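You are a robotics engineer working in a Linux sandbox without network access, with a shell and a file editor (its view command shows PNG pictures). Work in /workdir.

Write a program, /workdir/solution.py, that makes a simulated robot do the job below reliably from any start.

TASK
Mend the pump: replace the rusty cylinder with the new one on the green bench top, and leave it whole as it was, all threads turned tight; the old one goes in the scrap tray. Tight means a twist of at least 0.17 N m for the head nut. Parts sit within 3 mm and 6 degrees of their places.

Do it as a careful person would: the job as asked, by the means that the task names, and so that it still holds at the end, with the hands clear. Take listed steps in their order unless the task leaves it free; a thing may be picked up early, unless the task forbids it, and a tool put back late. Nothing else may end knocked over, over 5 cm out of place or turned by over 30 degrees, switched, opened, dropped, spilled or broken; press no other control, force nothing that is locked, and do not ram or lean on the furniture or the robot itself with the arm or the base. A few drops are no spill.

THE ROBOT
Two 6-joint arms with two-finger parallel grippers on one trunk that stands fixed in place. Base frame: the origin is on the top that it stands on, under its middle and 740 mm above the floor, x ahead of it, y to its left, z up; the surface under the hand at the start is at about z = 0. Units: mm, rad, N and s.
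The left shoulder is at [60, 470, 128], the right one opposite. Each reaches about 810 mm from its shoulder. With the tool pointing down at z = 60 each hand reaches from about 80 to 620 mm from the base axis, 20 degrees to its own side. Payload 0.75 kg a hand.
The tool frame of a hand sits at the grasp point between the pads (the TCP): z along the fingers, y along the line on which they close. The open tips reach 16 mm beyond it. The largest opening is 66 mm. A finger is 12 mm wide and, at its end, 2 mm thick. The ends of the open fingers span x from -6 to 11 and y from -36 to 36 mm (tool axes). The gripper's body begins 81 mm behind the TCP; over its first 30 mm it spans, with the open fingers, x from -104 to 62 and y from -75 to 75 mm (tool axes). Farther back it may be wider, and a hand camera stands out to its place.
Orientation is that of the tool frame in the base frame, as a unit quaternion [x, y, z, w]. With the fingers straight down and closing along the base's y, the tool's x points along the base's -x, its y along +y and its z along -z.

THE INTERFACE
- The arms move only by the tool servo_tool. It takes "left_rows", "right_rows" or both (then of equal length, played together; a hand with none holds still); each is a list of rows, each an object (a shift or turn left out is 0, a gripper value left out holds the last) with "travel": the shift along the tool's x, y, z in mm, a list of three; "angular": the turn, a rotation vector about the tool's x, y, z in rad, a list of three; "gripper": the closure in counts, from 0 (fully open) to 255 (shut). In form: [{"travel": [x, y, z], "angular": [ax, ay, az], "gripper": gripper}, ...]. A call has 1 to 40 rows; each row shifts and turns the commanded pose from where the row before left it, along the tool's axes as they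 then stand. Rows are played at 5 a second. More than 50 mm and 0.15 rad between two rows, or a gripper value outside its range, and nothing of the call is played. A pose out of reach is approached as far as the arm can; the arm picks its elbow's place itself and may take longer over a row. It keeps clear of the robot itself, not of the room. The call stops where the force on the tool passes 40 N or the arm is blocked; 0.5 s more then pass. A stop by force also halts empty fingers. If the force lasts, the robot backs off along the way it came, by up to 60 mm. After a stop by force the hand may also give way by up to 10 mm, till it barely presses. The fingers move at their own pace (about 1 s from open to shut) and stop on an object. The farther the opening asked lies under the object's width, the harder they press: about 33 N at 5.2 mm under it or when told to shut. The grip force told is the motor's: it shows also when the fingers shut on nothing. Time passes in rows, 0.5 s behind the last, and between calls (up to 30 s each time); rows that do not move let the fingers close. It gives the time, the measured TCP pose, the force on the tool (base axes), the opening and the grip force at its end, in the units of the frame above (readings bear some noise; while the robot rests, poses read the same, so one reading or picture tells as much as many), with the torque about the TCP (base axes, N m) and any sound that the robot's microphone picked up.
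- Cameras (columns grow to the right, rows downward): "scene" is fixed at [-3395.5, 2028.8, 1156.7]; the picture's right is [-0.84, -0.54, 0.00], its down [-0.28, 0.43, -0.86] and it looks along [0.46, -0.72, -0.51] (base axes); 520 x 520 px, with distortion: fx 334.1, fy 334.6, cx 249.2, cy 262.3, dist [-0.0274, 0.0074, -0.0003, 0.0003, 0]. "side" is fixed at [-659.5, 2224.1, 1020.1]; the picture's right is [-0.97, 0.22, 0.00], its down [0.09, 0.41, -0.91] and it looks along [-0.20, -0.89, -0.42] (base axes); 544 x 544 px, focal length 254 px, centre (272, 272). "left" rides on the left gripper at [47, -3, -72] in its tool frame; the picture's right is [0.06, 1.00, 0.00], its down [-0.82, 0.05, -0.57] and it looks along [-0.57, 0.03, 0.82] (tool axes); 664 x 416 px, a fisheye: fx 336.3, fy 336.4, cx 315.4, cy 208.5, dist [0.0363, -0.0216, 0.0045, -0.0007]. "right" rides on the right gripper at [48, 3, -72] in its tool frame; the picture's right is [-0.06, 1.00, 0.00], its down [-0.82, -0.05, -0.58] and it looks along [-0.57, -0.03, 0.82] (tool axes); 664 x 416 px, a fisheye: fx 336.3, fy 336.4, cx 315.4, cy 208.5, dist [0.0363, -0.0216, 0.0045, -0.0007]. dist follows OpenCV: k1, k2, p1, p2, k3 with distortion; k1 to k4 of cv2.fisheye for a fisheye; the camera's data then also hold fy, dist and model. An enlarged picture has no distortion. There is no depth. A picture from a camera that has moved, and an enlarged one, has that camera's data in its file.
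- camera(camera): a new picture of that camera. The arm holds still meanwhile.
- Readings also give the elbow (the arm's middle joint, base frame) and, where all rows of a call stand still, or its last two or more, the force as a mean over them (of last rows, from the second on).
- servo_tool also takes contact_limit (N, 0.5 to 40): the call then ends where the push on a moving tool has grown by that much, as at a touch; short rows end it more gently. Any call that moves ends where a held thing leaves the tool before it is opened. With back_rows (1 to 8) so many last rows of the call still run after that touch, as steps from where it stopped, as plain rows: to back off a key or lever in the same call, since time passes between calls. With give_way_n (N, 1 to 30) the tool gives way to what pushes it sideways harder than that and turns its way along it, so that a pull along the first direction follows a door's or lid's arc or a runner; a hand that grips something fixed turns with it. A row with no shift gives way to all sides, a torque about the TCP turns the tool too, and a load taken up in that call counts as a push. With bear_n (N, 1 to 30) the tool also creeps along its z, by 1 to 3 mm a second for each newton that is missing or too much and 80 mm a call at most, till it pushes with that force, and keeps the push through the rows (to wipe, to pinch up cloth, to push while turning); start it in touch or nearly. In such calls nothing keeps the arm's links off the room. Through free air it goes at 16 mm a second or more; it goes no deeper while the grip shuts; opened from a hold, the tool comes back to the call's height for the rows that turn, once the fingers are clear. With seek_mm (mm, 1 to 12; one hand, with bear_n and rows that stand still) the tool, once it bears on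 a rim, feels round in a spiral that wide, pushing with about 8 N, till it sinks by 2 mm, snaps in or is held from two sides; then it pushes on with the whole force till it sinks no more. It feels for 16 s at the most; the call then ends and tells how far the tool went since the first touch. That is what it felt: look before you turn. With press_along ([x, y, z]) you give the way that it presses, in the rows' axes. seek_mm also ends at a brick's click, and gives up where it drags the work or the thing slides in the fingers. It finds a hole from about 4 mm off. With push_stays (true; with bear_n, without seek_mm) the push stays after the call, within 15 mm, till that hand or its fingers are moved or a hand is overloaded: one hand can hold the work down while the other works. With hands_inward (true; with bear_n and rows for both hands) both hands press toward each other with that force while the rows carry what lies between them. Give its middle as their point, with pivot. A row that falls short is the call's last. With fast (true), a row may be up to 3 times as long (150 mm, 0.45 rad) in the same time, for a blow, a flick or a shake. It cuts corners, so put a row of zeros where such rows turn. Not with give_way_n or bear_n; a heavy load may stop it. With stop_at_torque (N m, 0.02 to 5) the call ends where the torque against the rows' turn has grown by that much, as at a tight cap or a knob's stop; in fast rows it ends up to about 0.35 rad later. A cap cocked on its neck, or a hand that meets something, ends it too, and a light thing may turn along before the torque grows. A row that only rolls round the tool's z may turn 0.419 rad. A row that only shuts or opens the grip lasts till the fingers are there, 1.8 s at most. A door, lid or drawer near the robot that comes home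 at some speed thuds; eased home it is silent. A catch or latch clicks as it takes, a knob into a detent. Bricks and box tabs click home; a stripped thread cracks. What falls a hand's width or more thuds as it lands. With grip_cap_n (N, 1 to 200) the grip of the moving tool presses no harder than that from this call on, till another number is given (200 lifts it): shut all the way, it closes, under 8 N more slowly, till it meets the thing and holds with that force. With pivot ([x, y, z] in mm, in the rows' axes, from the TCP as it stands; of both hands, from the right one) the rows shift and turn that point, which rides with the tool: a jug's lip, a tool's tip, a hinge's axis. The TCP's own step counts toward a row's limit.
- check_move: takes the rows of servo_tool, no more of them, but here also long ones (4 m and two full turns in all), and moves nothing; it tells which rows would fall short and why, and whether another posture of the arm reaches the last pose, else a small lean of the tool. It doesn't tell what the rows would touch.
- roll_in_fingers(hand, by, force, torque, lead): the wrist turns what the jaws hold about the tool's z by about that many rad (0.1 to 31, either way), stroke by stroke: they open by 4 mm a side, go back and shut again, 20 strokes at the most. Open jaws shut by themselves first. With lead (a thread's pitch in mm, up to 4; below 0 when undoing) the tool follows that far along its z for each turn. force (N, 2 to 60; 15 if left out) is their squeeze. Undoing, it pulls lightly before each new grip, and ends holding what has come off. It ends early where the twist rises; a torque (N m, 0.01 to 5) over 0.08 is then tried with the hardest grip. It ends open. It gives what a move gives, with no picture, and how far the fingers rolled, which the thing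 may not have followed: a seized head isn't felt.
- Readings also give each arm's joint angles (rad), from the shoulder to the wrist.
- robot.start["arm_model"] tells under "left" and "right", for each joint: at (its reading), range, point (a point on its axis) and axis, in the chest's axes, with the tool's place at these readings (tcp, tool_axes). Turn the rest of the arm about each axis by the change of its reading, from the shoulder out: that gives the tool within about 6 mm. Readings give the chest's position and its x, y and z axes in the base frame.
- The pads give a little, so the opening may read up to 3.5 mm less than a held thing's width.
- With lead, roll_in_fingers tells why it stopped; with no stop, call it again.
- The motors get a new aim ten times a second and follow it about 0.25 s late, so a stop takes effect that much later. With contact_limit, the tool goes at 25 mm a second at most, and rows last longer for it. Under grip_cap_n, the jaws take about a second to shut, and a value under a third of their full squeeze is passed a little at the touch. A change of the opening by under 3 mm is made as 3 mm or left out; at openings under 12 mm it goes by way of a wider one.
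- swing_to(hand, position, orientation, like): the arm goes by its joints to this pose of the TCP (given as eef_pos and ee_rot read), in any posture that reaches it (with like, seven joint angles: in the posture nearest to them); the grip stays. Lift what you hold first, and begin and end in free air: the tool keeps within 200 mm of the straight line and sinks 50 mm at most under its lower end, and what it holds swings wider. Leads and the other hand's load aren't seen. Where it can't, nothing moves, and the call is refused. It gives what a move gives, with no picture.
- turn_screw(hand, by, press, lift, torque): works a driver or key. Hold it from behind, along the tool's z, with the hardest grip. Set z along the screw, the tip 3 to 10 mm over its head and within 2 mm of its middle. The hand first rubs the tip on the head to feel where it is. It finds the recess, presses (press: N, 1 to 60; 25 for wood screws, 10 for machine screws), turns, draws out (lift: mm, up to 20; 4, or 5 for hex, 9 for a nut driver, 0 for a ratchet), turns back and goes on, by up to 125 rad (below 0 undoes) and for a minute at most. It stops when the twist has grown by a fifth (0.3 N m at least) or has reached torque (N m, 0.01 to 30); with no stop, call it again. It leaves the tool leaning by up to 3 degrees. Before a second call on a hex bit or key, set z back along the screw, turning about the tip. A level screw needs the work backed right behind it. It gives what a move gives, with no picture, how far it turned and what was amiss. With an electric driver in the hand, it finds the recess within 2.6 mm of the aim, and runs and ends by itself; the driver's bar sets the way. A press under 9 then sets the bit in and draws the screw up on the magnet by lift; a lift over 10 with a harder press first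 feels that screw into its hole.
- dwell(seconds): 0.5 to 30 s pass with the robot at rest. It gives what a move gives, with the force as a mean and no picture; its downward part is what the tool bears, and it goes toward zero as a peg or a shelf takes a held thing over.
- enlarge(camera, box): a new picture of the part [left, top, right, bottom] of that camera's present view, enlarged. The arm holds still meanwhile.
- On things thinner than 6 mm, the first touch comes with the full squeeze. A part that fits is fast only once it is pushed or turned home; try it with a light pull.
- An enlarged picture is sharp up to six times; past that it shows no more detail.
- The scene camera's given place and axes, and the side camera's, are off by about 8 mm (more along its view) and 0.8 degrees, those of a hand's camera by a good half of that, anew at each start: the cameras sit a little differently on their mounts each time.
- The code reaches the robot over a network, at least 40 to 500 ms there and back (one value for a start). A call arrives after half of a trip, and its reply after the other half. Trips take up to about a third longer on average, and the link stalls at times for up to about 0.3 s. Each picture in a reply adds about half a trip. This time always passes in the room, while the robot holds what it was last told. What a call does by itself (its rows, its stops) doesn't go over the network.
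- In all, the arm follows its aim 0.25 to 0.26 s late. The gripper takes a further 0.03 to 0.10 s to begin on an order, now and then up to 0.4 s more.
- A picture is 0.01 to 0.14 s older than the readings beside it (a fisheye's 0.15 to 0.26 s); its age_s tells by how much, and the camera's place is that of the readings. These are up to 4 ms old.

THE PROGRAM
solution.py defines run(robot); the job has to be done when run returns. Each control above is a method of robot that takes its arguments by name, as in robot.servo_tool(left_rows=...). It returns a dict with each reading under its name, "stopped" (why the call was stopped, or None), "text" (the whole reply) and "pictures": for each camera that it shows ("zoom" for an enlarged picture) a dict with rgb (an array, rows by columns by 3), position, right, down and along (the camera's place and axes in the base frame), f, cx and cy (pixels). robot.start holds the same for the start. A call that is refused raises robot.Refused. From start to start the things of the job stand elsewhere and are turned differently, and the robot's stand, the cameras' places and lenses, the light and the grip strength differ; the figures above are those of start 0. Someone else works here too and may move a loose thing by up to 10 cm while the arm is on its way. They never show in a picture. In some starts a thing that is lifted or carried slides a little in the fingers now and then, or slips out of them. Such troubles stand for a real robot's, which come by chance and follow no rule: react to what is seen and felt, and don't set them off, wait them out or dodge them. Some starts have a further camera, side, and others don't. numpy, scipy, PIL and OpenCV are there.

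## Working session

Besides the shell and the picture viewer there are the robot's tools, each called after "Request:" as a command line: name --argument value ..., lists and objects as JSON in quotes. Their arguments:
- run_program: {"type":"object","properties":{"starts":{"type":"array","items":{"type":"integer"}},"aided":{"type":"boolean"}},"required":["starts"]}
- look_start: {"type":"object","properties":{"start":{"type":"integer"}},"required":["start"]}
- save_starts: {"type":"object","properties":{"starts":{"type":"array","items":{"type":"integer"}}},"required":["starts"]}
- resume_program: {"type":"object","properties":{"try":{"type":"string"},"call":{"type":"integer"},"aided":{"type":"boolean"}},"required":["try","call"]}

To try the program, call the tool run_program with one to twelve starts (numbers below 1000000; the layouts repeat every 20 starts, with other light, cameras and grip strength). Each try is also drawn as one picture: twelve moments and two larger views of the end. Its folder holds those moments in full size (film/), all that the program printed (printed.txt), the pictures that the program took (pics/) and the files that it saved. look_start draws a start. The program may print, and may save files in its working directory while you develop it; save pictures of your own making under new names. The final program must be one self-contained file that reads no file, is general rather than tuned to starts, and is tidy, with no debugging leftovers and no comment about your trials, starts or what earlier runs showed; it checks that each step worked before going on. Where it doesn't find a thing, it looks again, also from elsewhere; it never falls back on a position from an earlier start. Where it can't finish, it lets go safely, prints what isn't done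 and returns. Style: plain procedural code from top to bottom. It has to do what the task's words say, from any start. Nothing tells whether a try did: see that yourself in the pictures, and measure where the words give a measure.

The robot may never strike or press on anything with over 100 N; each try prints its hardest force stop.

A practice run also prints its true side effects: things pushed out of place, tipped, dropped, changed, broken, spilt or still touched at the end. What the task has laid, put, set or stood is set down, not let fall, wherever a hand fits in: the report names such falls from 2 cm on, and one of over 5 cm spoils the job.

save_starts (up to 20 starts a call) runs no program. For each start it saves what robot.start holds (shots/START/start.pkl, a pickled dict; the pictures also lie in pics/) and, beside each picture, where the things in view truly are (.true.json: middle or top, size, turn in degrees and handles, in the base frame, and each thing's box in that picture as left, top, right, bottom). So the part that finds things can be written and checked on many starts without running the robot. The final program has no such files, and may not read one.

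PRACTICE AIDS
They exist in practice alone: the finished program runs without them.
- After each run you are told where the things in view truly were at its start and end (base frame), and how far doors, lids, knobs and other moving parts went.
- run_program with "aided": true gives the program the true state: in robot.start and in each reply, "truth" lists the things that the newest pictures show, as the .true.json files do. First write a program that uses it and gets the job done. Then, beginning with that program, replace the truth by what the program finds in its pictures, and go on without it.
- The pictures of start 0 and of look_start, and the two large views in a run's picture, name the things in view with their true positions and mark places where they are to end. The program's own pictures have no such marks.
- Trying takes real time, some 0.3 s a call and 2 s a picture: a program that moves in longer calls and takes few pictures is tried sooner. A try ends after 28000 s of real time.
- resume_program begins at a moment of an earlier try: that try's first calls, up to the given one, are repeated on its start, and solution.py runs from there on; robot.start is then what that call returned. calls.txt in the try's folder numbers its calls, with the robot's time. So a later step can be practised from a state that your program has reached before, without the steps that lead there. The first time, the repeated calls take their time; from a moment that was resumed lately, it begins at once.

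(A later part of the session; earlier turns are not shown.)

```bash
cd /workdir && cat src/f_survey.py src/f_tfind.py
```

```text
# ---------------------------------------------------------------- the bench

CELL = 5
CELLS = np.stack(np.meshgrid(span(380, CELL) + 60, span(680, CELL), 0, indexing="ij"), -1)[:, :, 0]
HAND_BODY = np.array([(0, -45, -100, 36), (0, 45, -100, 36), (45, 0, -82, 20), (-78, 0, -110, 32), (-40, 0, -125, 32),
                      (0, 0, -150, 42), (0, 0, -205, 45)])


def colours(picture, points):
    """The colours at which points show; black where they do not."""
    pixels = project(picture, carry(inv(picture["eye"]), points))
    seen = in_view(picture, pixels)
    column, row = np.moveaxis(np.rint(pixels * seen[..., None]).astype(int), -1, 0)
    seen = seen & (picture["open"][row, column] > 0)
    return cv2.medianBlur(picture["rgb"], 5)[row, column] * seen[..., None].astype(float)


def greenness(picture):
    """How much greener than red each cell of the bench shows."""
    red, green, blue = np.moveaxis(colours(picture, CELLS), -1, 0)
    return green / (red + 1) * (green > 1.03 * blue) * (green > 30)


def map_bench(arm, pictures, things=()):
    """Note the cells that show bare or lie under things, and for each cell the distance to whatever else there is."""
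    bench, greens = arm["bench"], np.array([greenness(picture) for picture in pictures])
    if "green" not in arm:
        arm["green"] = np.percentile(greens[greens > 0], 85)
    bench["bare"] |= (greens > 0.88 * arm["green"]).any(0)
    for shape in things:
        bench["bare"] |= gap_to(shape, CELLS + (0, 0, 2)) < 22
    whole = cv2.morphologyEx(bench["bare"].astype(np.uint8), cv2.MORPH_CLOSE, np.ones((7, 7)))
    rear, front = np.flatnonzero(whole.sum(1) * CELL > 250)[[0, -1]]
    whole[front - 2:] = False
    whole[:rear + 2] = np.abs(CELLS[0, :, 1] - from_base(arm, np.eye(4))[1, 3]) > 90
    bench["free"] = cv2.distanceTransform(np.pad(whole, 1), cv2.DIST_L2, 5)[1:-1, 1:-1] * CELL
    bench["places"] = CELLS[rear + 10::3, ::3].reshape(-1, 3)
    bench["edge"], bench["wall"] = CELLS[[rear, front], 0, 0]


def free_at(arm, points):
    """How far points are from what is unknown, which counts as tall."""
    free = arm["bench"]["free"]
    cells = np.rint((points[..., :2] - CELLS[0, 0, :2]) / CELL).astype(int).clip(0, np.subtract(free.shape, 1))
    return free[cells[..., 0], cells[..., 1]]


def room_at(arm, points, *but):
    """How far points are from all things; each collision makes an arm keep farther from what is unknown."""
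    gaps = [gap_to(shape, points) for shape in present(arm["scene"], *but)]
    return np.min([free_at(arm, points) - 8 * arm["stops"], *gaps], 0)


def hand_balls(opening):
    """The hand as balls in the tool's axes: middles and radii."""
    tip = np.array([(x, y, TIP, 0) for x in (-1.2, 3.7, 8.7) for y in (0, 2.5)])
    root = np.array([(x, y, -45, 0) for x in (-24, 0, 22) for y in (6, 30)])
    finger = np.vstack([*np.linspace(tip, root, 7), (0, 24, -62, 26)]) + (0, opening / 2, 0, 0)
    return np.vstack([finger, finger * (1, -1, 1, 1), HAND_BODY])


def headroom(balls, poses):
    """How far above the bench balls that ride with the tool are at each of its poses."""
    return (carry(poses, balls[:, :3])[..., 2] - 1.15 * balls[:, 3]).min(-1)


def room_for(arm, balls, poses, *but):
    """How much room balls that ride with the tool have at each of its poses."""
    return (room_at(arm, carry(np.array(poses), balls[:, :3]), *but) - balls[:, 3]).min(1)


def rustiness(scene, pictures, side):
    """How much redder than green the wall of a head's cylinder shows."""
    wall = post(0, side * HEAD_Y, 27.8, range(CYLINDER_Z + 6, PLATE_Z - 8, 4))
    seen = np.vstack([colours(picture, wall[~hidden(wall, picture["eye"][:3, 3], present(scene))])
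                      for picture in pictures])
    seen = seen[seen.any(1)]
    return np.median((seen[:, 0] - seen[:, 1]) / seen.sum(1))


# ---------------------------------------------------------------- getting about

def from_base(arm, pose):
    return nudge(arm["calibration"][:6]) @ pose


def outwards(arm, places):
    """The level way from the shoulder to places."""
    return (places - carry(from_base(arm, np.eye(4)), arm["points"][0])) * (1, 1, 0)


def from_shoulder(arm, places):
    return norm(outwards(arm, places), axis=-1)


def heading(arm, pose):
    """The yaw of a pose, counted without a jump through all that the wrist can turn to."""
    return (yaw_of(pose) + arm["side"] + np.pi) % (2 * np.pi) - np.pi - arm["side"]


def between(arm, start, end):
    """Evenly spaced poses from one pose to another, turning the way that the wrist can."""
    yaws = heading(arm, start), heading(arm, end)
    first, last = (stepped(pose, np.eye(6)[5] * -yaw) for pose, yaw in zip((start, end), yaws))
    step = gap(first, last)
    count = int(max(norm(step[:3]) / 30, norm(step[3:]) / 0.12, abs(yaws[1] - yaws[0]) / 0.12)) + 1
    return [stepped(stepped(first, step * share), np.eye(6)[5] * np.interp(share, (0, 1), yaws))
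            for share in np.linspace(0, 1, count + 1)]


def balls_with(shape, grip, opening):
    """The hand with a part in it."""
    return np.vstack([hand_balls(opening), np.pad(carry(grip, shape["corners"]), ((0, 0), (0, 1)))])


def balls_of(arm):
    return balls_with(arm["load"], arm["grip"], arm["opening"]) if arm["load"] else hand_balls(66)


def raised(arm, pose, height):
    """A pose lifted to a height; far out the tool gets so high only if it leans."""
    if height <= pose[2, 3]:
        return pose
    pose = shifted(pose, z=height - pose[2, 3])
    axis = np.cross(outwards(arm, pose[:3, 3]), (0, 0, 1))
    for lean in (0, 0.15, 0.3, 0.45):
        leaned = stepped(pose, np.r_[0, 0, 0, lean * axis / norm(axis)])
        if joints_for(arm, shifted(leaned, z=15), arm["zero"]) is not None:
            return leaned
    return pose


def route(arm, start, end, balls, *but):
    """Poses that lead up, across and down again, clear of the wall and no higher than things are in the way."""
    if norm(end[:2, 3] - start[:2, 3]) < 20 and norm(gap(start, end)[3:]) < 0.2:
        return [end]
    for height in range(110, 300, 15):
        across = np.array(between(arm, raised(arm, start, height), raised(arm, end, height)))
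        front = (carry(across, balls[:, :3])[..., 0] + balls[:, 3]).max(1)
        across[:, 0, 3] -= (front + 18 - arm["bench"]["wall"]).clip(0)
        if room_for(arm, balls, across, *but).min() > 17:
            break
    return [*across, end]


def reachable(arm, poses):
    """Whether the hand gets through the poses, with its forearm off the things and clear of the robot itself."""
    path = joint_path(arm, poses, 45)
    if path is None:
        return False
    elbow, _, wrist = carry(from_base(arm, np.eye(4)), chain(arm, path[-1])[2][2:5])
    if min(gap_to(shape, np.linspace(elbow, wrist, 8)).min() for shape in present(arm["scene"])) < 45:
        return False
    rows = rows_through(arm, path[::-(len(path) // 12 + 1)][::-1], most=(1e3, 9))
    try:
        return "fall short" not in arm["robot"].check_move(**{arm["name"] + "_rows": rows})["text"]
    except arm["robot"].Refused:
        return False


def travel(arm, pose, pace=35, opening=None):
    move(arm, *route(arm, tool_pose(arm), pose, balls_of(arm)), pace=pace, opening=opening)


def stand_by(arm):
    """Take the hand up and out to its own side; where no straight way leads there, rear up and go by the joints."""
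    pose = from_base(arm, hand_at((230, arm["side"] * 340, 320), -arm["side"] * 0.6))
    if norm(gap(tool_pose(arm), pose)[:3]) > 25:
        way = route(arm, tool_pose(arm), pose, balls_of(arm))
        path = joint_path(arm, way, 45)
        if path is None:
            path = joint_path(arm, way[:1], 30) or [arm["joints"]]
            reared = path[-1] - np.eye(6)[1] * np.clip(path[-1][1] + 0.3, 0, 0.6)
            path += [*np.linspace(path[-1], reared, 10), *np.linspace(reared, joints_for(arm, pose, arm["zero"]), 30)]
        follow(arm, path)


def survey(arm):
    """Learn where the camera sits on the hand and the hand against the pump, and picture this side of the bench."""
    side = arm["side"]
    mounted = find_mount(arm, arm["robot"].start["pictures"][arm["name"]])
    for x, y, yaw in ((150, 190, 1.57), (170, 130, 1.2), (220, 200, 1.57), (130, 90, 0)):
        move(arm, hand_at((x, side * y, 325), -side * yaw), pace=45)
        picture = snapshot(arm)
        mounted = mounted or find_mount(arm, picture)
        place_eye(arm, picture)
        if mounted and find_pump(arm, picture):
            break
    else:
        raise Trouble(f"the {arm['name']} hand does not find the pump")
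    pictures = []
    for x, y, z, yaw in ((0, 170, 290, 1.57), (-10, 130, 290, 0.8), (-25, 110, 300, 0)):
        move(arm, hand_at((x, side * y, z), -side * yaw), pace=45)
        pictures.append(look(arm, wide=True))
    for x, y, yaw, lean in ((60, 260, 0, -0.4), (220, 200, 0, 0), (275, 400, 1, -0.2), (190, 300, 2.6, 0)):
        move(arm, from_base(arm, hand_at((x, side * y, 320), -side * yaw, lean)), pace=45)
        pictures.append(look(arm))
    stand_by(arm)
    return pictures


def look_around(arms, point, distances, count):
    """Pictures of a point from sides that lie as far apart as the hands' reach allows."""
    pictures = []
    for arm in sorted(arms, key=lambda arm: from_shoulder(arm, point)):
        sight = np.array((0.55, -0.25, 0.8) if arm["load"] else (0, -0.22, 1))
        poses = np.vstack([pose_of(point) @ ROUND[::2] @ hand_at((0, 0, 0), 0, lean)
                           @ pose_of(-carry(arm["mount"], sight * distance))
                           for distance in distances for lean in (-0.15, 0.1, 0.4, 0.7)])
        eyes = (poses @ arm["mount"])[:, :3, 3]
        blind = room_at(arm, np.linspace(point, eyes, 24)[2:]).min(0) <= 0
        worth = (room_for(arm, balls_of(arm), poses) > 20) * (1 - 0.7 * blind) * np.repeat([1, 0.7], len(poses) // 2)
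        worth *= DICE.uniform(0.8, 1, len(poses))
        apart = 400 - 0.1 * norm(poses[:, :3, 3] - tool_pose(arm)[:3, 3], axis=1)
        while len(pictures) < count and (apart * worth > 20).any():
            index = (apart * worth).argmax()
            worth[index] = 0
            if joints_for(arm, poses[index], arm["zero"]) is not None:
                stand_by(arm["other"])
                if reachable(arm, route(arm, tool_pose(arm), poses[index], balls_of(arm))):
                    travel(arm, poses[index], 45, None if arm["load"] else 66)
                    pictures.append(look(arm))
                    map_bench(arm, pictures[-1:])
                    apart = np.minimum(apart, norm(eyes - eyes[index], axis=1))
    return pictures


# ---------------------------------------------------------------- finding things

DIRECTIONS = Rotation.create_group("I").apply([[0.3, 0.1, 0.95]] * 60)


def outline_table(shape):
    """Points on a thing's outline as it shows from each direction, in an order that spreads the first few as well."""
    shape, table = {**shape, "pose": pose_of((0, 0, -shape["middle"])), "tumbled": True}, []
    for eye in 300 * DIRECTIONS:
        edges = outline(shape, eye)
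        edges = edges[~hidden(edges[:, :3], eye, [shape])]
        table.append(edges[(np.arange(60) * 0.618 % 1 * len(edges)).astype(int)])
    return np.array(table, np.float32)


def edge_maps(picture, reach, warm):
    """For each of eight directions, how clearly such an edge lies within reach of a pixel, over what is usual there."""
    if picture.get("maps for") != (reach, warm):
        doubled, maps = edge_directions(picture, 0.3), []
        if warm:
            red, green, blue = np.moveaxis(cv2.blur(picture["rgb"], (3, 3)).astype(float), -1, 0)
            reddish = (blue < 0.5 * red - 8) & (red > 0.9 * green)
            doubled = doubled * cv2.dilate(reddish.astype(float), np.ones((7, 7)))[..., None]
        clear = norm(doubled, axis=2) + 1e-6
        for angle in np.arange(8) * np.pi / 4:
            match = clear * ((doubled @ (np.cos(angle), np.sin(angle))) / clear).clip(0) ** 3
            match = cv2.GaussianBlur(cv2.dilate(match, np.ones((reach, reach))), (0, 0), 0.4 * reach)
            maps.append(np.rint(120 * (match - cv2.blur(match, (31, 31))) * picture["open"]).astype(np.int8))
        picture["maps"], picture["maps for"] = np.array(maps), (reach, warm)
    return picture["maps"]


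def evidence(pictures, shape, poses, count, reach):
    """How well the pictures bear out each of many poses of a thing's middle."""
    total = []
    for part in np.array_split(poses, 1 + len(poses) * count // 100000):
        total.append(np.zeros(len(part)))
        for picture in pictures:
            view = (inv(picture["eye"]) @ part).astype(np.float32)
            towards = np.einsum("nji,nj->ni", view[:, :3, :3], -view[:, :3, 3])
            edges = shape["table"][(towards @ DIRECTIONS.T).argmax(1), :count]
            pixels, along = edge_pixels(picture, carry(view, edges[..., :3]), edges[..., 3:] @ view[:, :3, :3].mT)
            seen = in_view(picture, pixels)
            column, row = np.moveaxis(np.rint(pixels * seen[..., None]).astype(int), -1, 0)
            direction = np.rint(np.arctan2(along[..., 1], along[..., 0]) * 8 / np.pi).astype(int) % 8
            total[-1] += (edge_maps(picture, reach, "warm" in shape)[direction, row, column] * seen).mean(1)
    return np.concatenate(total)


def jolted(poses, shift, turn):
    """Poses moved at random, each about its own origin."""
    new = poses.copy()
    new[:, :3, :3] = Rotation.from_rotvec(DICE.normal(0, 1, (len(poses), 3)) * turn).as_matrix() @ poses[:, :3, :3]
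    new[:, :3, 3] += DICE.normal(0, 1, (len(poses), 3)) * shift
    return new


def ledges(shape):
    """Points on the upper sides of a thing."""
    corners = carry(shape["pose"], shape["corners"])
    points = grid(*map(np.arange, corners.min(0), corners.max(0) + 1, (CELL, CELL, 3)), 0, 0, 0)[:, :3]
    return points[(gap_to(shape, points) < 1) & (gap_to(shape, points + (0, 0, 3)) >= 1)]


def resting_poses(scene, shape, point, spread):
    """Random poses of a thing's middle in which it lies near a point, on the bench or on the known things."""
    count = int(20000 + 1200 * spread)
    feet = np.vstack([CELLS.reshape(-1, 3), *map(ledges, present(scene, shape))])
    odds = (1 + (norm((feet - point)[:, :2], axis=1) / spread) ** 2) ** -3
    feet = DICE.choice(feet, count, p=odds / odds.sum())
    poses = np.array([pose_of(turn=(roll, 0, 0)) for roll in (0, 0, np.pi / 2, np.pi)])[DICE.integers(4, size=count)]
    poses = jolted(jolted(poses, 0, DICE.choice([0, 0.25], (count, 1))), (2, 2, 0), (0, 0, 9))
    corners = shape["corners"][ConvexHull(shape["corners"]).vertices] - (0, 0, shape["middle"])
    depth = -(poses[:, 2, :3] @ corners.T).min(1) * np.where(feet[:, 2] > 30, DICE.uniform(0.1, 1.2, count), 1)
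    poses[:, :3, 3] += feet + np.outer(depth, (0, 0, 1))
    return poses


def poses_about(shape, pose, shift, turn, count=2000):
    """Random poses of a thing's middle round a pose of the thing."""
    return jolted(np.tile(pose @ pose_of((0, 0, shape["middle"])), (count, 1, 1)), shift, turn)


def vacant(scene, shape, poses):
    """Whether a thing's middle can have these poses, for all that is known of the other things."""
    cores, taken = carry(poses, shape["core"][None] - (0, 0, shape["middle"]))[:, 0], []
    for other in present(scene, shape):
        taken.append(gap_to(other, cores) < -1.5)
        if other["kind"] == shape["kind"]:
            taken.append(norm(poses[:, :3, 3] - middle_of(other), axis=1) < 15)
    return ~np.any(taken, 0)


def distinct(poses, merits, count, apart):
    """The best poses, no two of them alike."""
    marks = np.c_[poses[:, :3, 3], apart * 1.5 * poses[:, :3, 2]]
    merits, chosen = merits.copy(), []
    while len(chosen) < count and merits.max() > -np.inf:
        chosen.append(merits.argmax())
        merits[norm(marks - marks[chosen[-1]], axis=1) < apart] = -np.inf
    return poses[chosen]


def pick_out(pictures, scene, shape, poses):
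    """Refine the likeliest of many poses of a lost thing's middle; gives the fits, the best first."""
    size = np.ptp(shape["corners"], axis=0).max()
    poses = poses[vacant(scene, shape, poses) & ((poses[:, 2, 2] > 0.98) | (shape["kind"] != "tray"))]
    shape = {**shape, "table": outline_table(shape), "tumbled": True}
    poses = poses[np.argsort(-evidence(pictures, shape, poses, 12, 7))[:len(poses) // 15]]
    poses = distinct(poses, evidence(pictures, shape, poses, 40, 7), 150, 6 + size / 12)
    for reach, keep in ((5, 40), (3, 8)):
        for shift in np.array([0.7, 0.5, 0.5, 0.3, 0.3, 0.2]) * reach:
            tries = np.vstack([poses, jolted(np.tile(poses, (30, 1, 1)), shift, 2.5 * shift / size)])
            merits = evidence(pictures, shape, tries, 60, reach).reshape(-1, len(poses))
            poses = tries[merits.argmax(0) * len(poses) + np.arange(len(poses))]
        poses = distinct(poses, merits.max(0), keep, 6 + size / 8)
    fits = []
    for pose in poses:
        shape["pose"] = pose @ pose_of((0, 0, -shape["middle"]))
        found = fit(pictures, [shape], present(scene), pose, [3, 3, 3, *[8 / size] * 3])
        found["share"] += 0.1 * ("mirrors" in shape)
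        found.update(pose=found["motion"] @ shape["pose"], merit=found["count"] * (found["share"] - 0.4))
        found["part"] = found["count"] / len(outline(shape, pictures[0]["eye"][:3, 3])) / len(pictures)
        if vacant(scene, shape, (found["motion"] @ pose)[None]) and lowest(shape, found["pose"]) > -9:
            fits.append(found)
    return sorted(fits, key=lambda found: -found["merit"])


def look_closely(arms, shape, pose, pictures):
    """Check from near by whether a lost thing lies about at a pose, and note how it lies."""
    scene, middle = arms[0]["scene"], middle_of(shape, pose)
    near = look_around(arms, middle, (230, 300), 3)
    poses = np.vstack([resting_poses(scene, shape, middle, 8), poses_about(shape, pose, 3, 0.08)])
    for found in pick_out(near if len(near) > 1 else near + pictures, scene, shape, poses)[:1]:
        say("closely", shape["kind"], len(near), f"{found['share']:.2f} {found['part']:.2f}", middle_of(shape, found["pose"]).round(), round(np.degrees(tilt_of(found["pose"]))))  # DEV
        truth(LAST[0], shape)  # DEV
        likely = len(near) > 1 and free_at(arms[0], middle_of(shape, found["pose"])) > 0
        if found["share"] > (0.55 if likely else 0.7) and found["part"] > 0.22:
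            least_turned = min(found["pose"] @ shape["twins"], key=lambda pose: norm(gap(shape["pose"], pose)[3:]))
            shape.update(pose=least_turned, state="loose")
            come_to_rest(shape, 0.05 if shape.get("width", 0) > 50 else 0.11)
            trace("found", DEV["arm"], (near or pictures)[-1], "", [shape])  # DEV
    return shape["state"] == "loose"


def hunt(arms, shape, point):
    """Search the bench and the pump round a point for a lost thing; gives whether it is found."""
    scene, tried = arms[0]["scene"], []
    pictures = look_around(arms, point * (1, 1, 0.3), (400, 320), 4)
    perched = np.vstack([poses_about(shape, shape["seat"], (3, 3, 20), 0.1),
                         poses_about(shape, shape["seat"], (30, 25, 15), 0.4, 100000),
                         poses_about(shape, shifted(shape["pose"], z=-30), (15, 15, 30), 0.2, 10000)])
    guesses = [guess for poses in (resting_poses(scene, shape, point, 220), perched) if pictures
               for guess in pick_out(pictures, scene, shape, poses)]
    for guess in sorted(guesses, key=lambda guess: -guess["merit"]):
        middle = middle_of(shape, guess["pose"])
        say("  guess", shape["kind"], len(pictures), f"{guess['share']:.2f} {guess['part']:.2f}", middle.round(), round(np.degrees(tilt_of(guess["pose"]))))  # DEV
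        if len(tried) < 3 and guess["share"] > 0.5 and all(norm(middle - other) > 25 for other in tried):
            tried.append(middle)
            if look_closely(arms, shape, guess["pose"], pictures):
                return True
    return False


def hunt_everywhere(arms, shape):
    """Search all parts of the bench for a lost thing, the nearest first."""
    points = carry(from_base(arms[0], np.eye(4)), block((0, 290), (-270, 0, 270), [0]))
    for point in sorted(points, key=lambda point: norm(point - middle_of(shape))):
        if hunt(arms, shape, point):
            return
    raise Trouble(f"the {shape['kind']} is not found")


def see_standing(scene, pictures, shape):
    """Search pictures of the whole bench for a thing that stands upright on it; gives whether it is found."""
    places = CELLS[(np.abs(CELLS[..., 1]) < 520) & (gap_to(scene["body"], CELLS + (0, 0, 4)) > 20)]
    places = np.repeat(places, 8 if len(shape["twins"]) < len(ROUND) else 1, 0)
    poses = np.tile(pose_of((0, 0, shape["middle"])), (len(places), 1, 1))
    poses[:, :3, 3] += places
    for found in pick_out(pictures, scene, shape, jolted(poses, 0, (0, 0, 9))):
        say("  standing", shape["kind"], f"{found['share']:.2f} {found['count']}", middle_of(shape, found["pose"]).round(), round(np.degrees(tilt_of(found["pose"]))))  # DEV
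        shape["pose"] = found["pose"]
        come_to_rest(shape, 0.2)
        if agrees(found) and found["count"] > 100 and not shape["tumbled"] and abs(lowest(shape)) < 15:
            shape.update(state="loose", pose=shifted(shape["pose"], z=-lowest(shape)))
            return True
    return False
```

```bash
cd /workdir && cat src/y_dev.py; cat build.sh res.sh final.sh; cat dev/tnut.py; ls dev; cat /tmp/summ.sh
```

```text
# ---------------------------------------------------------------- dev harness
import pickle, time, copy, traceback
np.set_printoptions(suppress=True, precision=2, linewidth=200)
LOG = []
LAST = [None]
DEV = {"calls": 0, "pics": 0, "clock": 0, "fuse": None, "out": []}


def mm(step):
    return f"{np.round(step[:3], 1)} {np.degrees(step[3:]).round(1)}"


def say(*a):
    DEV["out"].append(f"[{DEV['calls']} p{DEV['pics']}] " + " ".join(str(x) for x in a))


def light(v):
    return {k: x for k, x in v.items() if k not in ("rider", "bare")}


def trace(kind, arm, picture, text, extra=()):
    if kind != "locate" or float(text.split()[0]) < 0.7 or DEV.get("loud"):
        say("  ", kind, arm["name"], text)
    LOG.append({"kind": kind, "hand": arm["name"], "pic": picture.get("id"), "call": DEV["calls"], "text": text,
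                "eye": picture["eye"].copy(), "mount": arm["mount"], "opening": arm["opening"], "joints": arm["joints"],
                "cam": {k: v for k, v in picture.items() if k in ("f", "fy", "cx", "cy", "dist", "model")},
                "scene": {k: light(v) for k, v in arm["scene"].items() if v["state"] in ("fixed", "loose")},
                "held": [light(v) for v in picture["hand"]],
                "extra": [light(v) for v in extra], "truth": picture.get("truth")})


class Spy:
    def __init__(self, robot):
        self.robot, self.start, self.Refused = robot, robot.start, robot.Refused

    def __getattr__(self, name):
        def call(**k):
            dropped = None
            for arm in DEV.get("arms", []):
                key = arm["name"] + "_rows"
                if name == "servo_tool" and key in k and arm["load"] and DEV["fuse"] is not None:
                    for i, row in enumerate(k[key]):
                        DEV["fuse"] -= norm(row.get("travel", [0, 0, 0]))
                        if DEV["fuse"] < 0:
                            k[key] = k[key][:i] + [{**row, "gripper": counts(arm["opening"] + 12)}] + k[key][i + 1:i + 3]
                            DEV["fuse"], dropped = None, key
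                            break
            r = getattr(self.robot, name)(**k)
            DEV["calls"] += 1
            if dropped:
                r["stopped"] = "DEV DROP: the held thing left the tool"
            for c in r["pictures"].values():
                DEV["pics"] += 1
                c["id"] = DEV["pics"]
                c["truth"] = r.get("truth")
                LAST[0] = c
            DEV["clock"] = r.get("clock", DEV["clock"])
            odd = [l for l in r["text"].split("\n") if not l.startswith(("clock", "left_", "right_", "chest", "stops so far", "left joints", "right joints", "truth", "every row", "head pan"))]
            if name not in ("camera", "enlarge") and (odd or r["stopped"]):
                say("  !", name, r["stopped"] or "", [o for o in odd if o != r["stopped"]])
            LOG.append({"kind": "call", "name": name, "call": DEV["calls"], "args": k,
                        "reply": {a: b for a, b in r.items() if a not in ("pictures", "text", "truth")}})
            return r
        return call


def dump(path, state):
    with open(path, "wb") as f:
        p = pickle.Pickler(f)
        p.persistent_id = lambda o: "ROBOT" if isinstance(o, Spy) else None
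        p.dump((state, DEV.get("origin")))


def checkpoint(name, state):
    dump(f"ck_{name}.pkl", state)
    say("CHECKPOINT", name)


def restore(path, robot):
    with open(path, "rb") as f:
        p = pickle.Unpickler(f)
        p.persistent_load = lambda i: robot
        state, DEV["origin"] = p.load()
        for arm in state:
            arm.setdefault("stops", 0)
            arm.setdefault("bench", {}).setdefault("wall", 315)
            arm["bench"].setdefault("edge", -215)
            for v in arm.get("scene", {}).values():
                for k, x in (pump_body() if v["kind"] == "body" else globals()[v["kind"] + "_shape"](np.eye(4))).items():
                    v.setdefault(k, x)
        return state


ALIAS = {"nut": ["head nut"], "gasket": ["head gasket", "head cover"], "cover": ["head cover"], "plate": ["valve plate", "outlet valve"],
         "valve": ["outlet valve"], "pipe": ["copper pipe"], "cylinder": ["cylinder", "rusty cylinder"], "tray": ["scrap tray"]}


def set_origin(arm):
    o = -arm["calibration"][:2]
    DEV["origin"] = np.array([round((o[0] - 25) / 50) * 50 + 25, round((o[1] - 30) / 50) * 50 + 30, 0])
    say("origin", DEV["origin"], o)


def true_things(picture, kind):
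    t = picture.get("truth") or []
    if isinstance(t, dict):
        t = t.get("things", [])
    o = DEV.get("origin", np.zeros(3))
    t = [{**x, "centre": np.subtract(x["centre"], o)} for x in t if x["name"] in ALIAS[kind]]
    return [x for x in t if abs(x["centre"][1] + 95) > 2 or kind == "pipe" or x["centre"][2] < 120 or x["tilt"] > 3]


def truth(picture, shape):
    t = true_things(picture, shape["kind"])
    if t:
        say("   truth", "; ".join(f"{x['name']} {x['centre'].astype(int)} {x['yaw']:.0f}/{x['tilt']}" for x in t))


def slack(arm):
    return f"F {arm['reply'][arm['name'] + '_ft_force']} slack {((arm['aim'] - arm['joints']) * 1000).round().astype(int)} open {arm['opening']}"


job = run
STEPS = (park_pipe, strip_head, scrap_cylinder, fit_cylinder, build_head, fit_nuts, fit_pipe)


def run(robot):
    try:
        main(Spy(robot))
    except BaseException as e:
        say(traceback.format_exc())
        print("EXC", repr(e)[:100])
    LOG.append({"kind": "end", "pics": DEV["pics"]})
    pickle.dump(LOG, open("log.pkl", "wb"))
    open("dev.txt", "w").write("\n".join(DEV["out"]) + "\n")
#!/bin/bash
# usage: build.sh experiment.py
cd /workdir
cat src/[a-h]_*.py "$1" src/y_dev.py > solution.py && python3 -m py_compile solution.py
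#!/bin/bash
# usage: res.sh RUN CHECKPOINT FIRST_STEP [LAST_STEP]
d=$(ls -d /workdir/runs/$1* | head -1)
cat > /workdir/dev/resume.py <<F
def main(robot):
    arms = DEV["arms"] = restore("$d/ck_$2.pkl", robot)
    names = [step.__name__ for step in STEPS]
    try:
        recover(arms)
    except Setback as s:
        say("SETBACK in recover", s)
        recover(arms)
    for step in STEPS[names.index("$3"):names.index("${4:-fit_pipe}") + 1]:
        persist(step, arms)
        checkpoint(step.__name__, arms)
    for arm in arms:
        stand_by(arm)
    print("done")
F
/workdir/build.sh dev/resume.py
#!/bin/bash
# builds the clean solution.py
cd /workdir
cat src/[a-h]_*.py | grep -v '# DEV$' | cat -s > /tmp/final.py
python3 - <<'P'
import re
s="".join(open(f).read() for f in sorted(__import__('glob').glob('/workdir/src/[a-h]_*.py')))
s="".join(l for l in s.splitlines(True) if not l.rstrip().endswith('# DEV'))
s=re.sub(r'\n{4,}','\n\n\n',s).rstrip('\n')+'\n'
open('/workdir/solution.py','w').write(s)
P
python3 -m py_compile solution.py && grep -n "DEV\|say(\|trace(\|truth\|LAST" solution.py; wc -l solution.py; awk 'length>120{n++} END{print n" lines over 120"}' solution.py
def main(robot):
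    arms = DEV["arms"] = restore("/workdir/runs/070_start414/ck_call478.pkl", robot)
    for arm in arms:
        note_readings(arm, robot.start)
        arm["aim"], arm["stops"] = arm["joints"], 0
    scene = arms[0]["scene"]
    scene["gasket", 1]["pose"] = scene["gasket", 1]["seat"]
    nut = scene["nut", 1, -1]
    nut["pose"] = on_stud(arms[0], nut, THREAD)
    try:
        centre_on(arms[0], nut)
    except Setback as s:
        say("SETBACK", s)
    recover(arms)
    for step in (fit_nuts, fit_pipe):
        persist(step, arms)
        checkpoint(step.__name__, arms)
    for arm in arms:
        stand_by(arm)
    print("done")
G.pkl
c1.py
c2.py
common.py
cover.py
crop.py
cur.py
cylfit.py
drift.py
drops.py
drops2.py
dropset.py
dropview.py
dry.py
dryfix.py
e1.py
e10.py
e11.py
e2.py
e3.py
e4.py
e5.py
e6.py
e7.py
e8.py
e9.py
edge0.py
empty.py
f1.py
f2.py
f3.py
findtest.py
full.py
g1.py
g2.py
g3.py
g4.py
g5.pkl
g5.py
g6.py
gapt.py
gapt2.py
jam.py
k1.py
k2.py
m1.py
m2.py
maps.py
meas.py
mem.py
nutchk.py
nutcurve.py
nutfit.py
odd.py
p1.py
pocket.py
pole.py
poses.py
probe.py
r1.py
rect.py
resume.py
sb.py
standtest.py
stress.py
sub.py
t1.py
t101.py
t213.py
t213b.py
t4.py
t45.py
t45b.py
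t45c.py
t45d.py
t45e.py
t46.py
t4b.py
t88.py
t88b.py
t89.py
tcentre.py
tglare.py
thalf.py
tjam.py
tmp.py
tnut.py
traychk.py
trayview.py
tslide.py
util.py
valvetest.py
view.py
vis0.py
walls.py
#!/bin/bash
for d in /workdir/runs/$1_*; do echo "== $(basename $d): $(grep -c SETBACK $d/dev.txt) setbacks; $(grep -E '^\[.*\]   ! ' $d/dev.txt | cut -c1-110 | head -5 | tr '\n' '|')"; grep -E "SETBACK|Trouble" $d/dev.txt | cut -c1-150; done
```

```bash
cd /workdir && grep -vE "truth|locate" runs/073_start414*/dev.txt | cut -c1-170 | sed -n '/CHECKPOINT fit_cylinder/,$p' | head -90; grep -h "pull" runs/07[0-3]*/dev.txt | cut -c1-150 | sort -t'[' -k3 | awk '{print}' | head -5
```

```text
[700 p206] CHECKPOINT fit_cylinder
[700 p206] SETBACK build_head the plate lies where no hand gets at it
[700 p206] CHECKPOINT call700
[707 p208]   guess plate 2 0.78 0.51 [ 176. -451.  109.] 79
[710 p209] closely plate 1 0.77 0.50 [ 174. -450.  111.] 78
[710 p209]    found right 
[711 p209] SETBACK build_head the plate lies where no hand gets at it
[711 p209] CHECKPOINT call711
[717 p211]   guess plate 2 0.78 0.46 [ 169. -438.  150.] 78
[720 p212] closely plate 1 0.76 0.47 [ 181. -444.  147.] 78
[720 p212]    found right 
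[721 p212] SETBACK build_head the plate lies where no hand gets at it
[721 p212] CHECKPOINT call721
[727 p214]   guess plate 2 0.76 0.46 [ 159. -444.  104.] 78
[730 p215] closely plate 1 0.78 0.52 [ 156. -457.   42.] 78
[730 p215]    found right 
[731 p215] SETBACK build_head the plate lies where no hand gets at it
[731 p215] CHECKPOINT call731
[737 p217]   guess plate 2 0.78 0.51 [ 178. -453.  105.] 79
[740 p218] closely plate 1 0.73 0.50 [ 172. -451.  105.] 78
[740 p218]    found right 
[741 p218] SETBACK build_head the plate lies where no hand gets at it
[741 p218] CHECKPOINT call741
[747 p220]   guess plate 2 0.74 0.48 [ 158. -458.   44.] 79
[747 p220] closely plate 0 0.68 0.45 [ 151. -454.   49.] 79
[747 p220]   guess plate 2 0.74 0.46 [ 189. -454.  126.] 78
[750 p221] closely plate 1 0.70 0.40 [ 192. -454.  127.] 78
[750 p221]   guess plate 2 0.73 0.45 [ 175. -451.  112.] 79
[750 p221]   guess plate 2 0.71 0.47 [ 174. -442.  146.] 78
[753 p222] closely plate 1 0.77 0.50 [ 164. -458.   59.] 78
[753 p222]    found right 
[754 p222] SETBACK build_head the plate lies where no hand gets at it
[754 p222] CHECKPOINT call754
[760 p224]   guess plate 2 0.74 0.48 [ 172. -449.  111.] 79
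[763 p225] closely plate 1 0.73 0.49 [ 163. -463.   40.] 102
[763 p225]    found right 
[764 p225] SETBACK build_head the plate lies where no hand gets at it
[764 p225] CHECKPOINT call764
[767 p226]   guess plate 1 0.97 0.65 [ 208. -486.   40.] 103
[767 p226] closely plate 0 0.93 0.71 [ 217. -487.   50.] 77
[767 p226]    found right 
[768 p226] SETBACK build_head the plate lies where no hand gets at it
[768 p226] CHECKPOINT call768
[771 p227]   guess plate 1 0.95 0.69 [ 204. -474.   77.] 77
[771 p227] closely plate 0 0.97 0.72 [ 202. -472.   79.] 77
[771 p227]    found right 
[772 p227] SETBACK build_head the plate lies where no hand gets at it
[772 p227] CHECKPOINT call772
[775 p228]   guess plate 1 0.91 0.68 [ 231. -487.   85.] 77
[775 p228] closely plate 0 0.92 0.70 [ 221. -480.   92.] 77
[775 p228]    found right 
[776 p228] SETBACK build_head the plate lies where no hand gets at it
[776 p228] CHECKPOINT call776
[776 p228] Traceback (most recent call last):
  File "solution.py", line 2105, in run
    persist(steps[0], arms)
    ~~~~~~~^^^^^^^^^^^^^^^^
  File "solution.py", line 2053, in persist
    raise Trouble("there were too many setbacks")
<run_path>.Trouble: there were too many setbacks

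[122 p30]   pull [ 0.  -0.   4.2] [-0. -0. -0.] F [1.5, 0.6, -2.2] slack [ 0  0 -2  0  3  0] open 23.0
[128 p30]   pull [ 0.  -0.1  4.2] [-0.1 -0.  -0. ] F [1.6, -5.7, 3.3] slack [ 0  1 -5  0  5  0] open 22.8
[87 p24]   pull [ 0.  -0.1  6.9] [-0.  0.  0.] F [-0.2, -4.5, 1.9] slack [ 0  0  7  0 -6  0] open 23.1
[87 p24]   pull [ 0.  -0.3  3.1] [0.2 0.  0. ] F [0.0, 4.4, -4.8] slack [ 0 -4 -1  0  0  0] open 23.1
[149 p35]   pull [ 0.  -0.6  5.2] [-0.2  0.   0.1] F [0.7, -4.0, 1.9] slack [ 0  0  0 -1  3 -2] open 23.0
```

```bash
cd /workdir && grep -vE "truth|locate" runs/073_start417*/dev.txt | cut -c1-190 | sed -n '/CHECKPOINT fit_nuts/,$p' | head -60; grep -h "pull" runs/0[5-7]*/dev.txt | sed -E 's/.*pull \[([^]]*)\].*F (\[[^]]*\]).*/\1 \2/' | awk '{print $3, $6}' | sort -n | head -12
```

```text
[502 p100] CHECKPOINT fit_nuts
[505 p101]    spot right 0.93 77 pipe [ 3.8 -0.1 -0.2] [-0.1  0.  -0.1] at [  2.7 -95.6 208.4]
[507 p102]    spot right 0.89 72 pipe [0.7 0.1 0.3] [-0.   0.1  0. ] at [  3.5 -95.5 208.7]
[509 p102] close in pipe [0.6 0.9 0.1] [-0.1 -0.  -0.2]
[510 p102] grab pipe 8.4
[513 p103]    grip right 0.88 59 pipe [-0.8 -0.1 -0.7] [-0.7  1.6  0.4] at [  3.4 -94.4 256. ] 1.8
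[520 p105]    grip left 0.69 173 pipe [ 4.  -0.3 -2.1] [ 2.5 -1.5 -1. ] at [  1.   -4.1 253.7] 2.7
[524 p107]    grip left 0.66 166 pipe [-0.3  0.3  0.7] [ 1.3 -0.3 -0.3] at [ -0.4  -1.8 243.4] 1.4
[527 p107]   above [0.6 0.1 0.6] [ 0.1  0.  -0.1]
[528 p107]    press [ 0.8  0.7 -0.6] [ 0.2  0.  -0.1] F [1.7, 6.3, 2.6] slack [ 1 -1  3 -1  2  0] open 8.4
[531 p109]    grip left 0.73 155 pipe [-0.3 -0.6 -0.2] [-2.1  1.3  0.4] at [  1.7   0.8 232.6] 2.4
[536 p111]    grip left 0.67 169 pipe [ 0.7 -0.4 -0.1] [-0.2 -0.   0.1] at [  1.7  -1.  255. ] 0.3
[540 p113]    grip left 0.71 178 pipe [-0.6 -0.5  0.2] [0.2 0.4 0. ] at [ -0.7   0.3 241.9] 0.4
[543 p113]   above [0.8 0.6 1. ] [ 0.3 -0.   0. ]
[544 p113]    press [0.8 0.6 0. ] [ 0.1 -0.  -0. ] F [0.5, 2.2, 1.9] slack [ 1 -2  6 -1 -2  1] open 8.4
[547 p115]    grip left 0.67 142 pipe [ 0.2  1.3 -0.7] [ 0.9 -0.6 -0.3] at [ -0.2   0.  233.6] 1.3
[548 p115]    press [ 5.3 -0.2 -3.3] [ 0.9 -0.8  0. ] F [2.6, 1.0, 1.9] slack [ 7  6 17  7 -6  8] open 6.1
[554 p117]    spot left 0.61 148 pipe [ 5.8  2.6 -1.4] [-0.2 -0.  -0.6] at [  6.1   2.4 222.6]
[554 p117] SETBACK fit_pipe the pipe does not sit right
[554 p117] CHECKPOINT call554
[568 p121]   guess pipe 4 0.77 0.53 [  8.  -1. 224.] 10
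[577 p124] closely pipe 3 0.71 0.46 [  8.  -0. 224.] 11
[577 p124]    found left 
[607 p124] set right pipe right width 7.7 pick -23.0 set -22.0 tilt 11.0 to 8.0 [  0. -95. 209.] fails 32.0
[609 p125]    spot right 0.60 36 pipe [ 5.3 -0.1 -0.1] [-0.2 -4.   0.5] at [ 13.4  -0.5 224.3]
[611 p126]    spot right 0.87 54 pipe [-5.1 -0.8 -0.7] [ 0.6  2.2 -0.2] at [  8.3  -1.4 223.6]
[616 p126] close in pipe [-0.8  0.6 -1.1] [-0.3  0.1  0.3]
[617 p126] grab pipe 6.7
[620 p127]    grip right 0.76 31 pipe [ 1.5  0.1 -3.9] [ 0.7 -1.1 -0.1] at [  8.9  -3.8 258.4] 8.9
[622 p128]    grip right 0.73 30 pipe [-0.7  0.  -0.1] [-0.  -0.4  0.1] at [ -1.8 -94.8 245.4] 8.1
[624 p128]    press [-0.7 -0.1 13.6] [ 1.9 -0.7  0.3] F [-3.9, 0.4, 19.2] slack [-3 26 13  5 -4  3] open 6.7
[628 p129]    spot right 0.39 20 pipe [0. 0. 0.] [0. 0. 0.] at [ -1.  -95.6 222.9]
[628 p129] SETBACK fit_pipe the pipe is not where it was
[628 p129] CHECKPOINT call628
[641 p133]   guess pipe 4 0.70 0.58 [  3. -95. 210.] 1
[650 p136] closely pipe 3 0.74 0.58 [  3. -95. 210.] 0
[650 p136]    found right 
[653 p137]    spot right 0.88 74 pipe [ 4.5 -0.1 -0.9] [-0.2  0.  -0. ] at [  7.  -94.7 209. ]
[655 p138]    spot right 0.90 71 pipe [-3.7  0.2 -0.1] [-0.1  0.1  0. ] at [  3.3 -94.6 208.8]
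[657 p138] close in pipe [ 0.1 -0.3 -0.5] [ 0.1 -0.2 -0. ]
[658 p138] grab pipe 8.6
[661 p139]    grip right 0.90 56 pipe [-0.7 -0.  -0.5] [-0.1  1.4  0.1] at [  4.8 -95.3 253.5] 1.5
[668 p141]    grip left 0.68 172 pipe [ 1.9  0.2 -1.3] [ 0.2 -0.9 -0.4] at [ -0.   -0.1 253.1] 0.9
[672 p143]    grip left 0.65 164 pipe [-0.7 -0.5  0.4] [ 1.  -0.1 -0.3] at [  0.4   0.5 243.1] 1.3
[675 p143]   above [-0.  -1.  -2.4] [-0.3  0.3 -0. ]
[676 p143]    press [ 1.1 -0.2 -0.1] [-0.1 -0.  -0.2] F [2.7, 7.5, 3.8] slack [ 1 -2  7  2 -6 -2] open 8.7
[679 p145]    grip left 0.69 148 pipe [ 0.1  0.2 -0.1] [-0.3 -0.4 -0. ] at [  1.2  -0.5 233. ] 0.4
[680 p145]    press [-0.1 -0.3  0.3] [ 1.6 -0.3 -0.1] F [0.7, 2.6, 6.6] slack [ 0 21  5 -1  4 -1] open 8.7
[686 p147]    spot left 0.62 153 pipe [0.3 0.  0.7] [-0.1  0.  -0.3] at [  0.6  -0.2 224.7]
[686 p147] CHECKPOINT fit_pipe
2.1 -2.4]
2.4 0.8]
3.1 -4.8]
3.3 -2.0]
3.6 -3.0]
3.6 -3.6]
3.6 1.2]
3.6 1.4]
3.6 2.1]
3.8 -2.4]
3.8 -5.4]
3.9 -4.1]
```

```bash
cd /workdir && grep -vE "truth" runs/073_start414*/dev.txt | cut -c1-170 | sed -n '/CHECKPOINT scrap_cylinder/,/call700/p' | grep -v "locate" | head -90; grep -vE "truth" runs/073_start414*/dev.txt | grep -n "plate" | head -20 | cut -c1-170
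```

```text
[654 p194] CHECKPOINT scrap_cylinder
[655 p194]   option right 0.5 39 30
[656 p194]   option right 0.6 34 30
[659 p195]    spot right 0.96 102 cylinder [ 0.4  0.4 -0.4] [0. 0. 0.] at [ -54.4 -284.9   -0.2]
[661 p196]    spot right 0.94 98 cylinder [-0.4  0.2 -0. ] [ 0.1  0.1 -0. ] at [ -54.8 -284.7   -0.3]
[666 p196] close in cylinder [-0.4 -1.1 -0.8] [-0.   0.1 -0.2]
[667 p196] grab cylinder 54.5
[670 p197]    grip right 0.96 94 cylinder [ 0.9 -0.1 -0.7] [ 0.1  0.1 -0. ] at [ -71.5 -294.7   37.8] 0.4
[672 p198]    grip right 0.80 80 cylinder [3.1 0.  5.7] [-0.   0.2  0. ] at [ -2.5  23.4 195.1] 1.5
[674 p199]    grip right 0.84 84 cylinder [ 0.  0. -0.] [ 0.  0. -0.] at [  0.3  20.6 162. ] 0.6
[677 p200]    grip right 0.88 88 cylinder [ 0. -0. -0.] [ 0.  0. -0.] at [ -0.2  95.7 140.9] 1.1
[679 p201]    grip right 0.89 89 cylinder [0. 0. 0.] [-0.  0.  0.] at [  1.4  95.5 129.6] 0.8
[682 p201]   above [-1.2 -0.4  0.5] [-0.   0.3  0.2]
[683 p201]    press [-0.3  0.1  4.2] [ 0.6  0.1 -0.1] F [0.3, -7.3, -6.3] slack [ 0  7  4  0 -1 -1] open 54.4
[684 p202]    grip right 0.83 83 cylinder [ 0.1 -0.1 -0. ] [ 0.   0.1 -0. ] at [ -0.4  95.5 132.2] 0.5
[687 p203]    grip right 0.85 85 cylinder [-0.1  0.   0. ] [-0. -0.  0.] at [ -1.4  95.1 158.2] 0.8
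[689 p204]    grip right 0.82 82 cylinder [-0. -0.  0.] [ 0.  0. -0.] at [ -0.6  94.6 139.8] 0.2
[692 p204]   above [ 0.2 -0.7  1.9] [-0.1 -0.1  0. ]
[693 p204]    press [-0.8  0.  -4.9] [-0.3  0.1  0.3] F [-0.7, 1.9, -4.4] slack [  0   0 -10  -2   7   1] open 54.4
[694 p205]    grip right 0.87 87 cylinder [0.  0.1 0. ] [-0.  0.  0.] at [ -0.5  95.  122.8] 0.2
[695 p205]    press [-0.3 -0.3  1.1] [0.6 0.2 0.1] F [0.8, -1.1, -3.4] slack [ 1 12 -8 -3  8 -2] open 54.4
[699 p206]    spot right 0.91 98 cylinder [ 0.  -0.4  1.1] [ 0.1 -0.1  0. ] at [  0.   94.6 101.1]
[700 p206] CHECKPOINT fit_cylinder
[700 p206] SETBACK build_head the plate lies where no hand gets at it
[700 p206] CHECKPOINT call700
52:[161 p40] close in plate [-0.1 -0.4  0.1] [ 0.1 -0.  -0. ]
53:[162 p40] grab plate 55.4
55:[165 p41]    grip left 0.76 84 plate [ 0.3  0.  -1. ] [0.3 0.2 0. ] at [ -0.5  94.1 206.2] 0.3
56:[167 p42]    grip left 0.73 80 plate [ 0.1 -0.1  4.1] [-0.1 -0.1  0. ] at [-152.2  219.3   31.5] 0.8
58:[173 p43]    spot left 0.68 80 plate [-0.1  0.3  1.3] [-0.   0.   0.2] at [-156.3  219.7    1.5]
60:[173 p43] SETBACK strip_head the plate is not where it was
65:[186 p47]   guess plate 4 0.56 0.16 [279.   1.  35.] 40
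68:[195 p50] closely plate 3 0.33 0.20 [263. -10.  12.] 146
69:[195 p50]   guess plate 4 0.35 0.21 [-62. 326.  48.] 106
70:[195 p50]   guess plate 4 0.34 0.20 [-156.  221.    4.] 176
71:[195 p50]   guess plate 4 0.33 0.20 [-177.  275.   30.] 155
72:[195 p50]   guess plate 4 0.33 0.22 [-168.  217.   34.] 25
73:[195 p50]   guess plate 4 0.33 0.22 [-156.  221.    8.] 2
74:[195 p50]   guess plate 4 0.28 0.17 [-151.  226.   32.] 146
75:[195 p50]   guess plate 4 0.28 0.18 [-153.  224.   23.] 25
76:[195 p50]   guess plate 4 0.28 0.19 [-154.  224.   29.] 3
77:[195 p50]   guess plate 4 0.27 0.18 [-156.  220.    8.] 2
80:[207 p54]   guess plate 4 0.51 0.27 [-269.   78.   33.] 118
83:[216 p57] closely plate 3 0.32 0.18 [-269.   73.   31.] 62
84:[216 p57]   guess plate 4 0.36 0.18 [  3.  35. 174.] 40
```

```bash
cd /workdir && grep -l "no hand gets" runs/*/dev.txt runs/*/printed.txt | while read f; do echo "$f: $(grep -m1 'no hand gets' $f | cut -c1-120) n=$(grep -c 'no hand gets' $f)"; done; cat dev/dropset.py | head -50; cat dev/stress.py | head -60
```

```text
runs/026_start45/dev.txt:     raise Trouble(f"the {shape['kind']} lies where no hand gets at it") n=2
runs/027_start45/dev.txt:     raise Trouble(f"the {shape['kind']} lies where no hand gets at it") n=2
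runs/028_start45/dev.txt:     raise Trouble(f"the {shape['kind']} lies where no hand gets at it") n=2
runs/030_start45/dev.txt:     raise Trouble(f"the {shape['kind']} lies where no hand gets at it") n=2
runs/031_start46/dev.txt:     raise Trouble(f"the {shape['kind']} lies where no hand gets at it") n=2
runs/033_start89/dev.txt:     raise Trouble(f"the {shape['kind']} lies where no hand gets at it") n=2
runs/039_start104/dev.txt: [523 p131] SETBACK fit_nuts the nut lies where no hand gets at it n=10
runs/070_start414/dev.txt: [636 p138] SETBACK fit_nuts the nut lies where no hand gets at it n=6
runs/071_start414/dev.txt: [89 p22] SETBACK fit_nuts the nut lies where no hand gets at it n=5
runs/073_start414/dev.txt: [355 p100] SETBACK strip_head the plate lies where no hand gets at it n=16
runs/073_start505/dev.txt: [367 p95] SETBACK build_head the plate lies where no hand gets at it n=9
runs/026_start45/printed.txt: EXC Trouble('the cover lies where no hand gets at it') n=1
runs/027_start45/printed.txt: EXC Trouble('the cover lies where no hand gets at it') n=1
runs/028_start45/printed.txt: EXC Trouble('the gasket lies where no hand gets at it') n=1
runs/030_start45/printed.txt: EXC Trouble('the cover lies where no hand gets at it') n=1
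runs/031_start46/printed.txt: EXC Trouble('the gasket lies where no hand gets at it') n=1
runs/033_start89/printed.txt: EXC Trouble('the cylinder lies where no hand gets at it') n=1
runs/039_start104/printed.txt: Setback: the nut lies where no hand gets at it. n=10
runs/052_start213/printed.txt: Setback: the valve lies where no hand gets at it. n=2
runs/070_start414/printed.txt: Setback: the nut lies where no hand gets at it. n=6
runs/071_start414/printed.txt: Setback: the nut lies where no hand gets at it. n=5
runs/073_start414/printed.txt: Setback: the plate lies where no hand gets at it. n=16
runs/073_start505/printed.txt: Setback: the plate lies where no hand gets at it. n=9
import sys,glob,os,pickle; sys.path.insert(0,'/workdir'); sys.path.insert(0,'/workdir/dev')
from view import *
def cases():
    out=[]
    for run in sorted(glob.glob('/workdir/runs/02*')):
        if not os.path.exists(run+'/log.pkl'): continue
        L=getlog(run)
        for d in L:
            if d['kind']=='drop': out.append((os.path.basename(run),d,L))
    return out
if __name__=='__main__':
    for i,(run,d,L) in enumerate(cases()):
        print(i,run,d['shape']['kind'],d['shape']['pose'][:3,3].round().astype(int),len(d['far']),{k:len(v) for k,v in d.items() if k.startswith('near')},'; '.join(f"{x['name']} {x['centre'].astype(int)} {x['yaw']:.0f}/{x['tilt']}" for x in d['truth']))
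RATE = 0.35
def arm_stress(robot, arms):
    global lift_off
    rng = np.random.default_rng(int(abs(robot.start["left_eef_pos"][0]) * 10 + abs(robot.start["right_eef_pos"][1]) * 1000))
    plain, seen = lift_off, set()
    def lift_off(arm):
        key = (DEV["step"], id(arm["load"]))
        DEV["fuse"] = None
        if key not in seen and arm["load"]["kind"] not in ("valve", "cover") and rng.random() < RATE:
            DEV["fuse"] = rng.uniform(45, 220)
        seen.add(key)
        plain(arm)


def main(robot):
    global persist
    plain = persist
    def persist(step, arms):
        DEV["step"] = step.__name__
        plain(step, arms)
    arm_stress(robot, None)
    job(robot)
```

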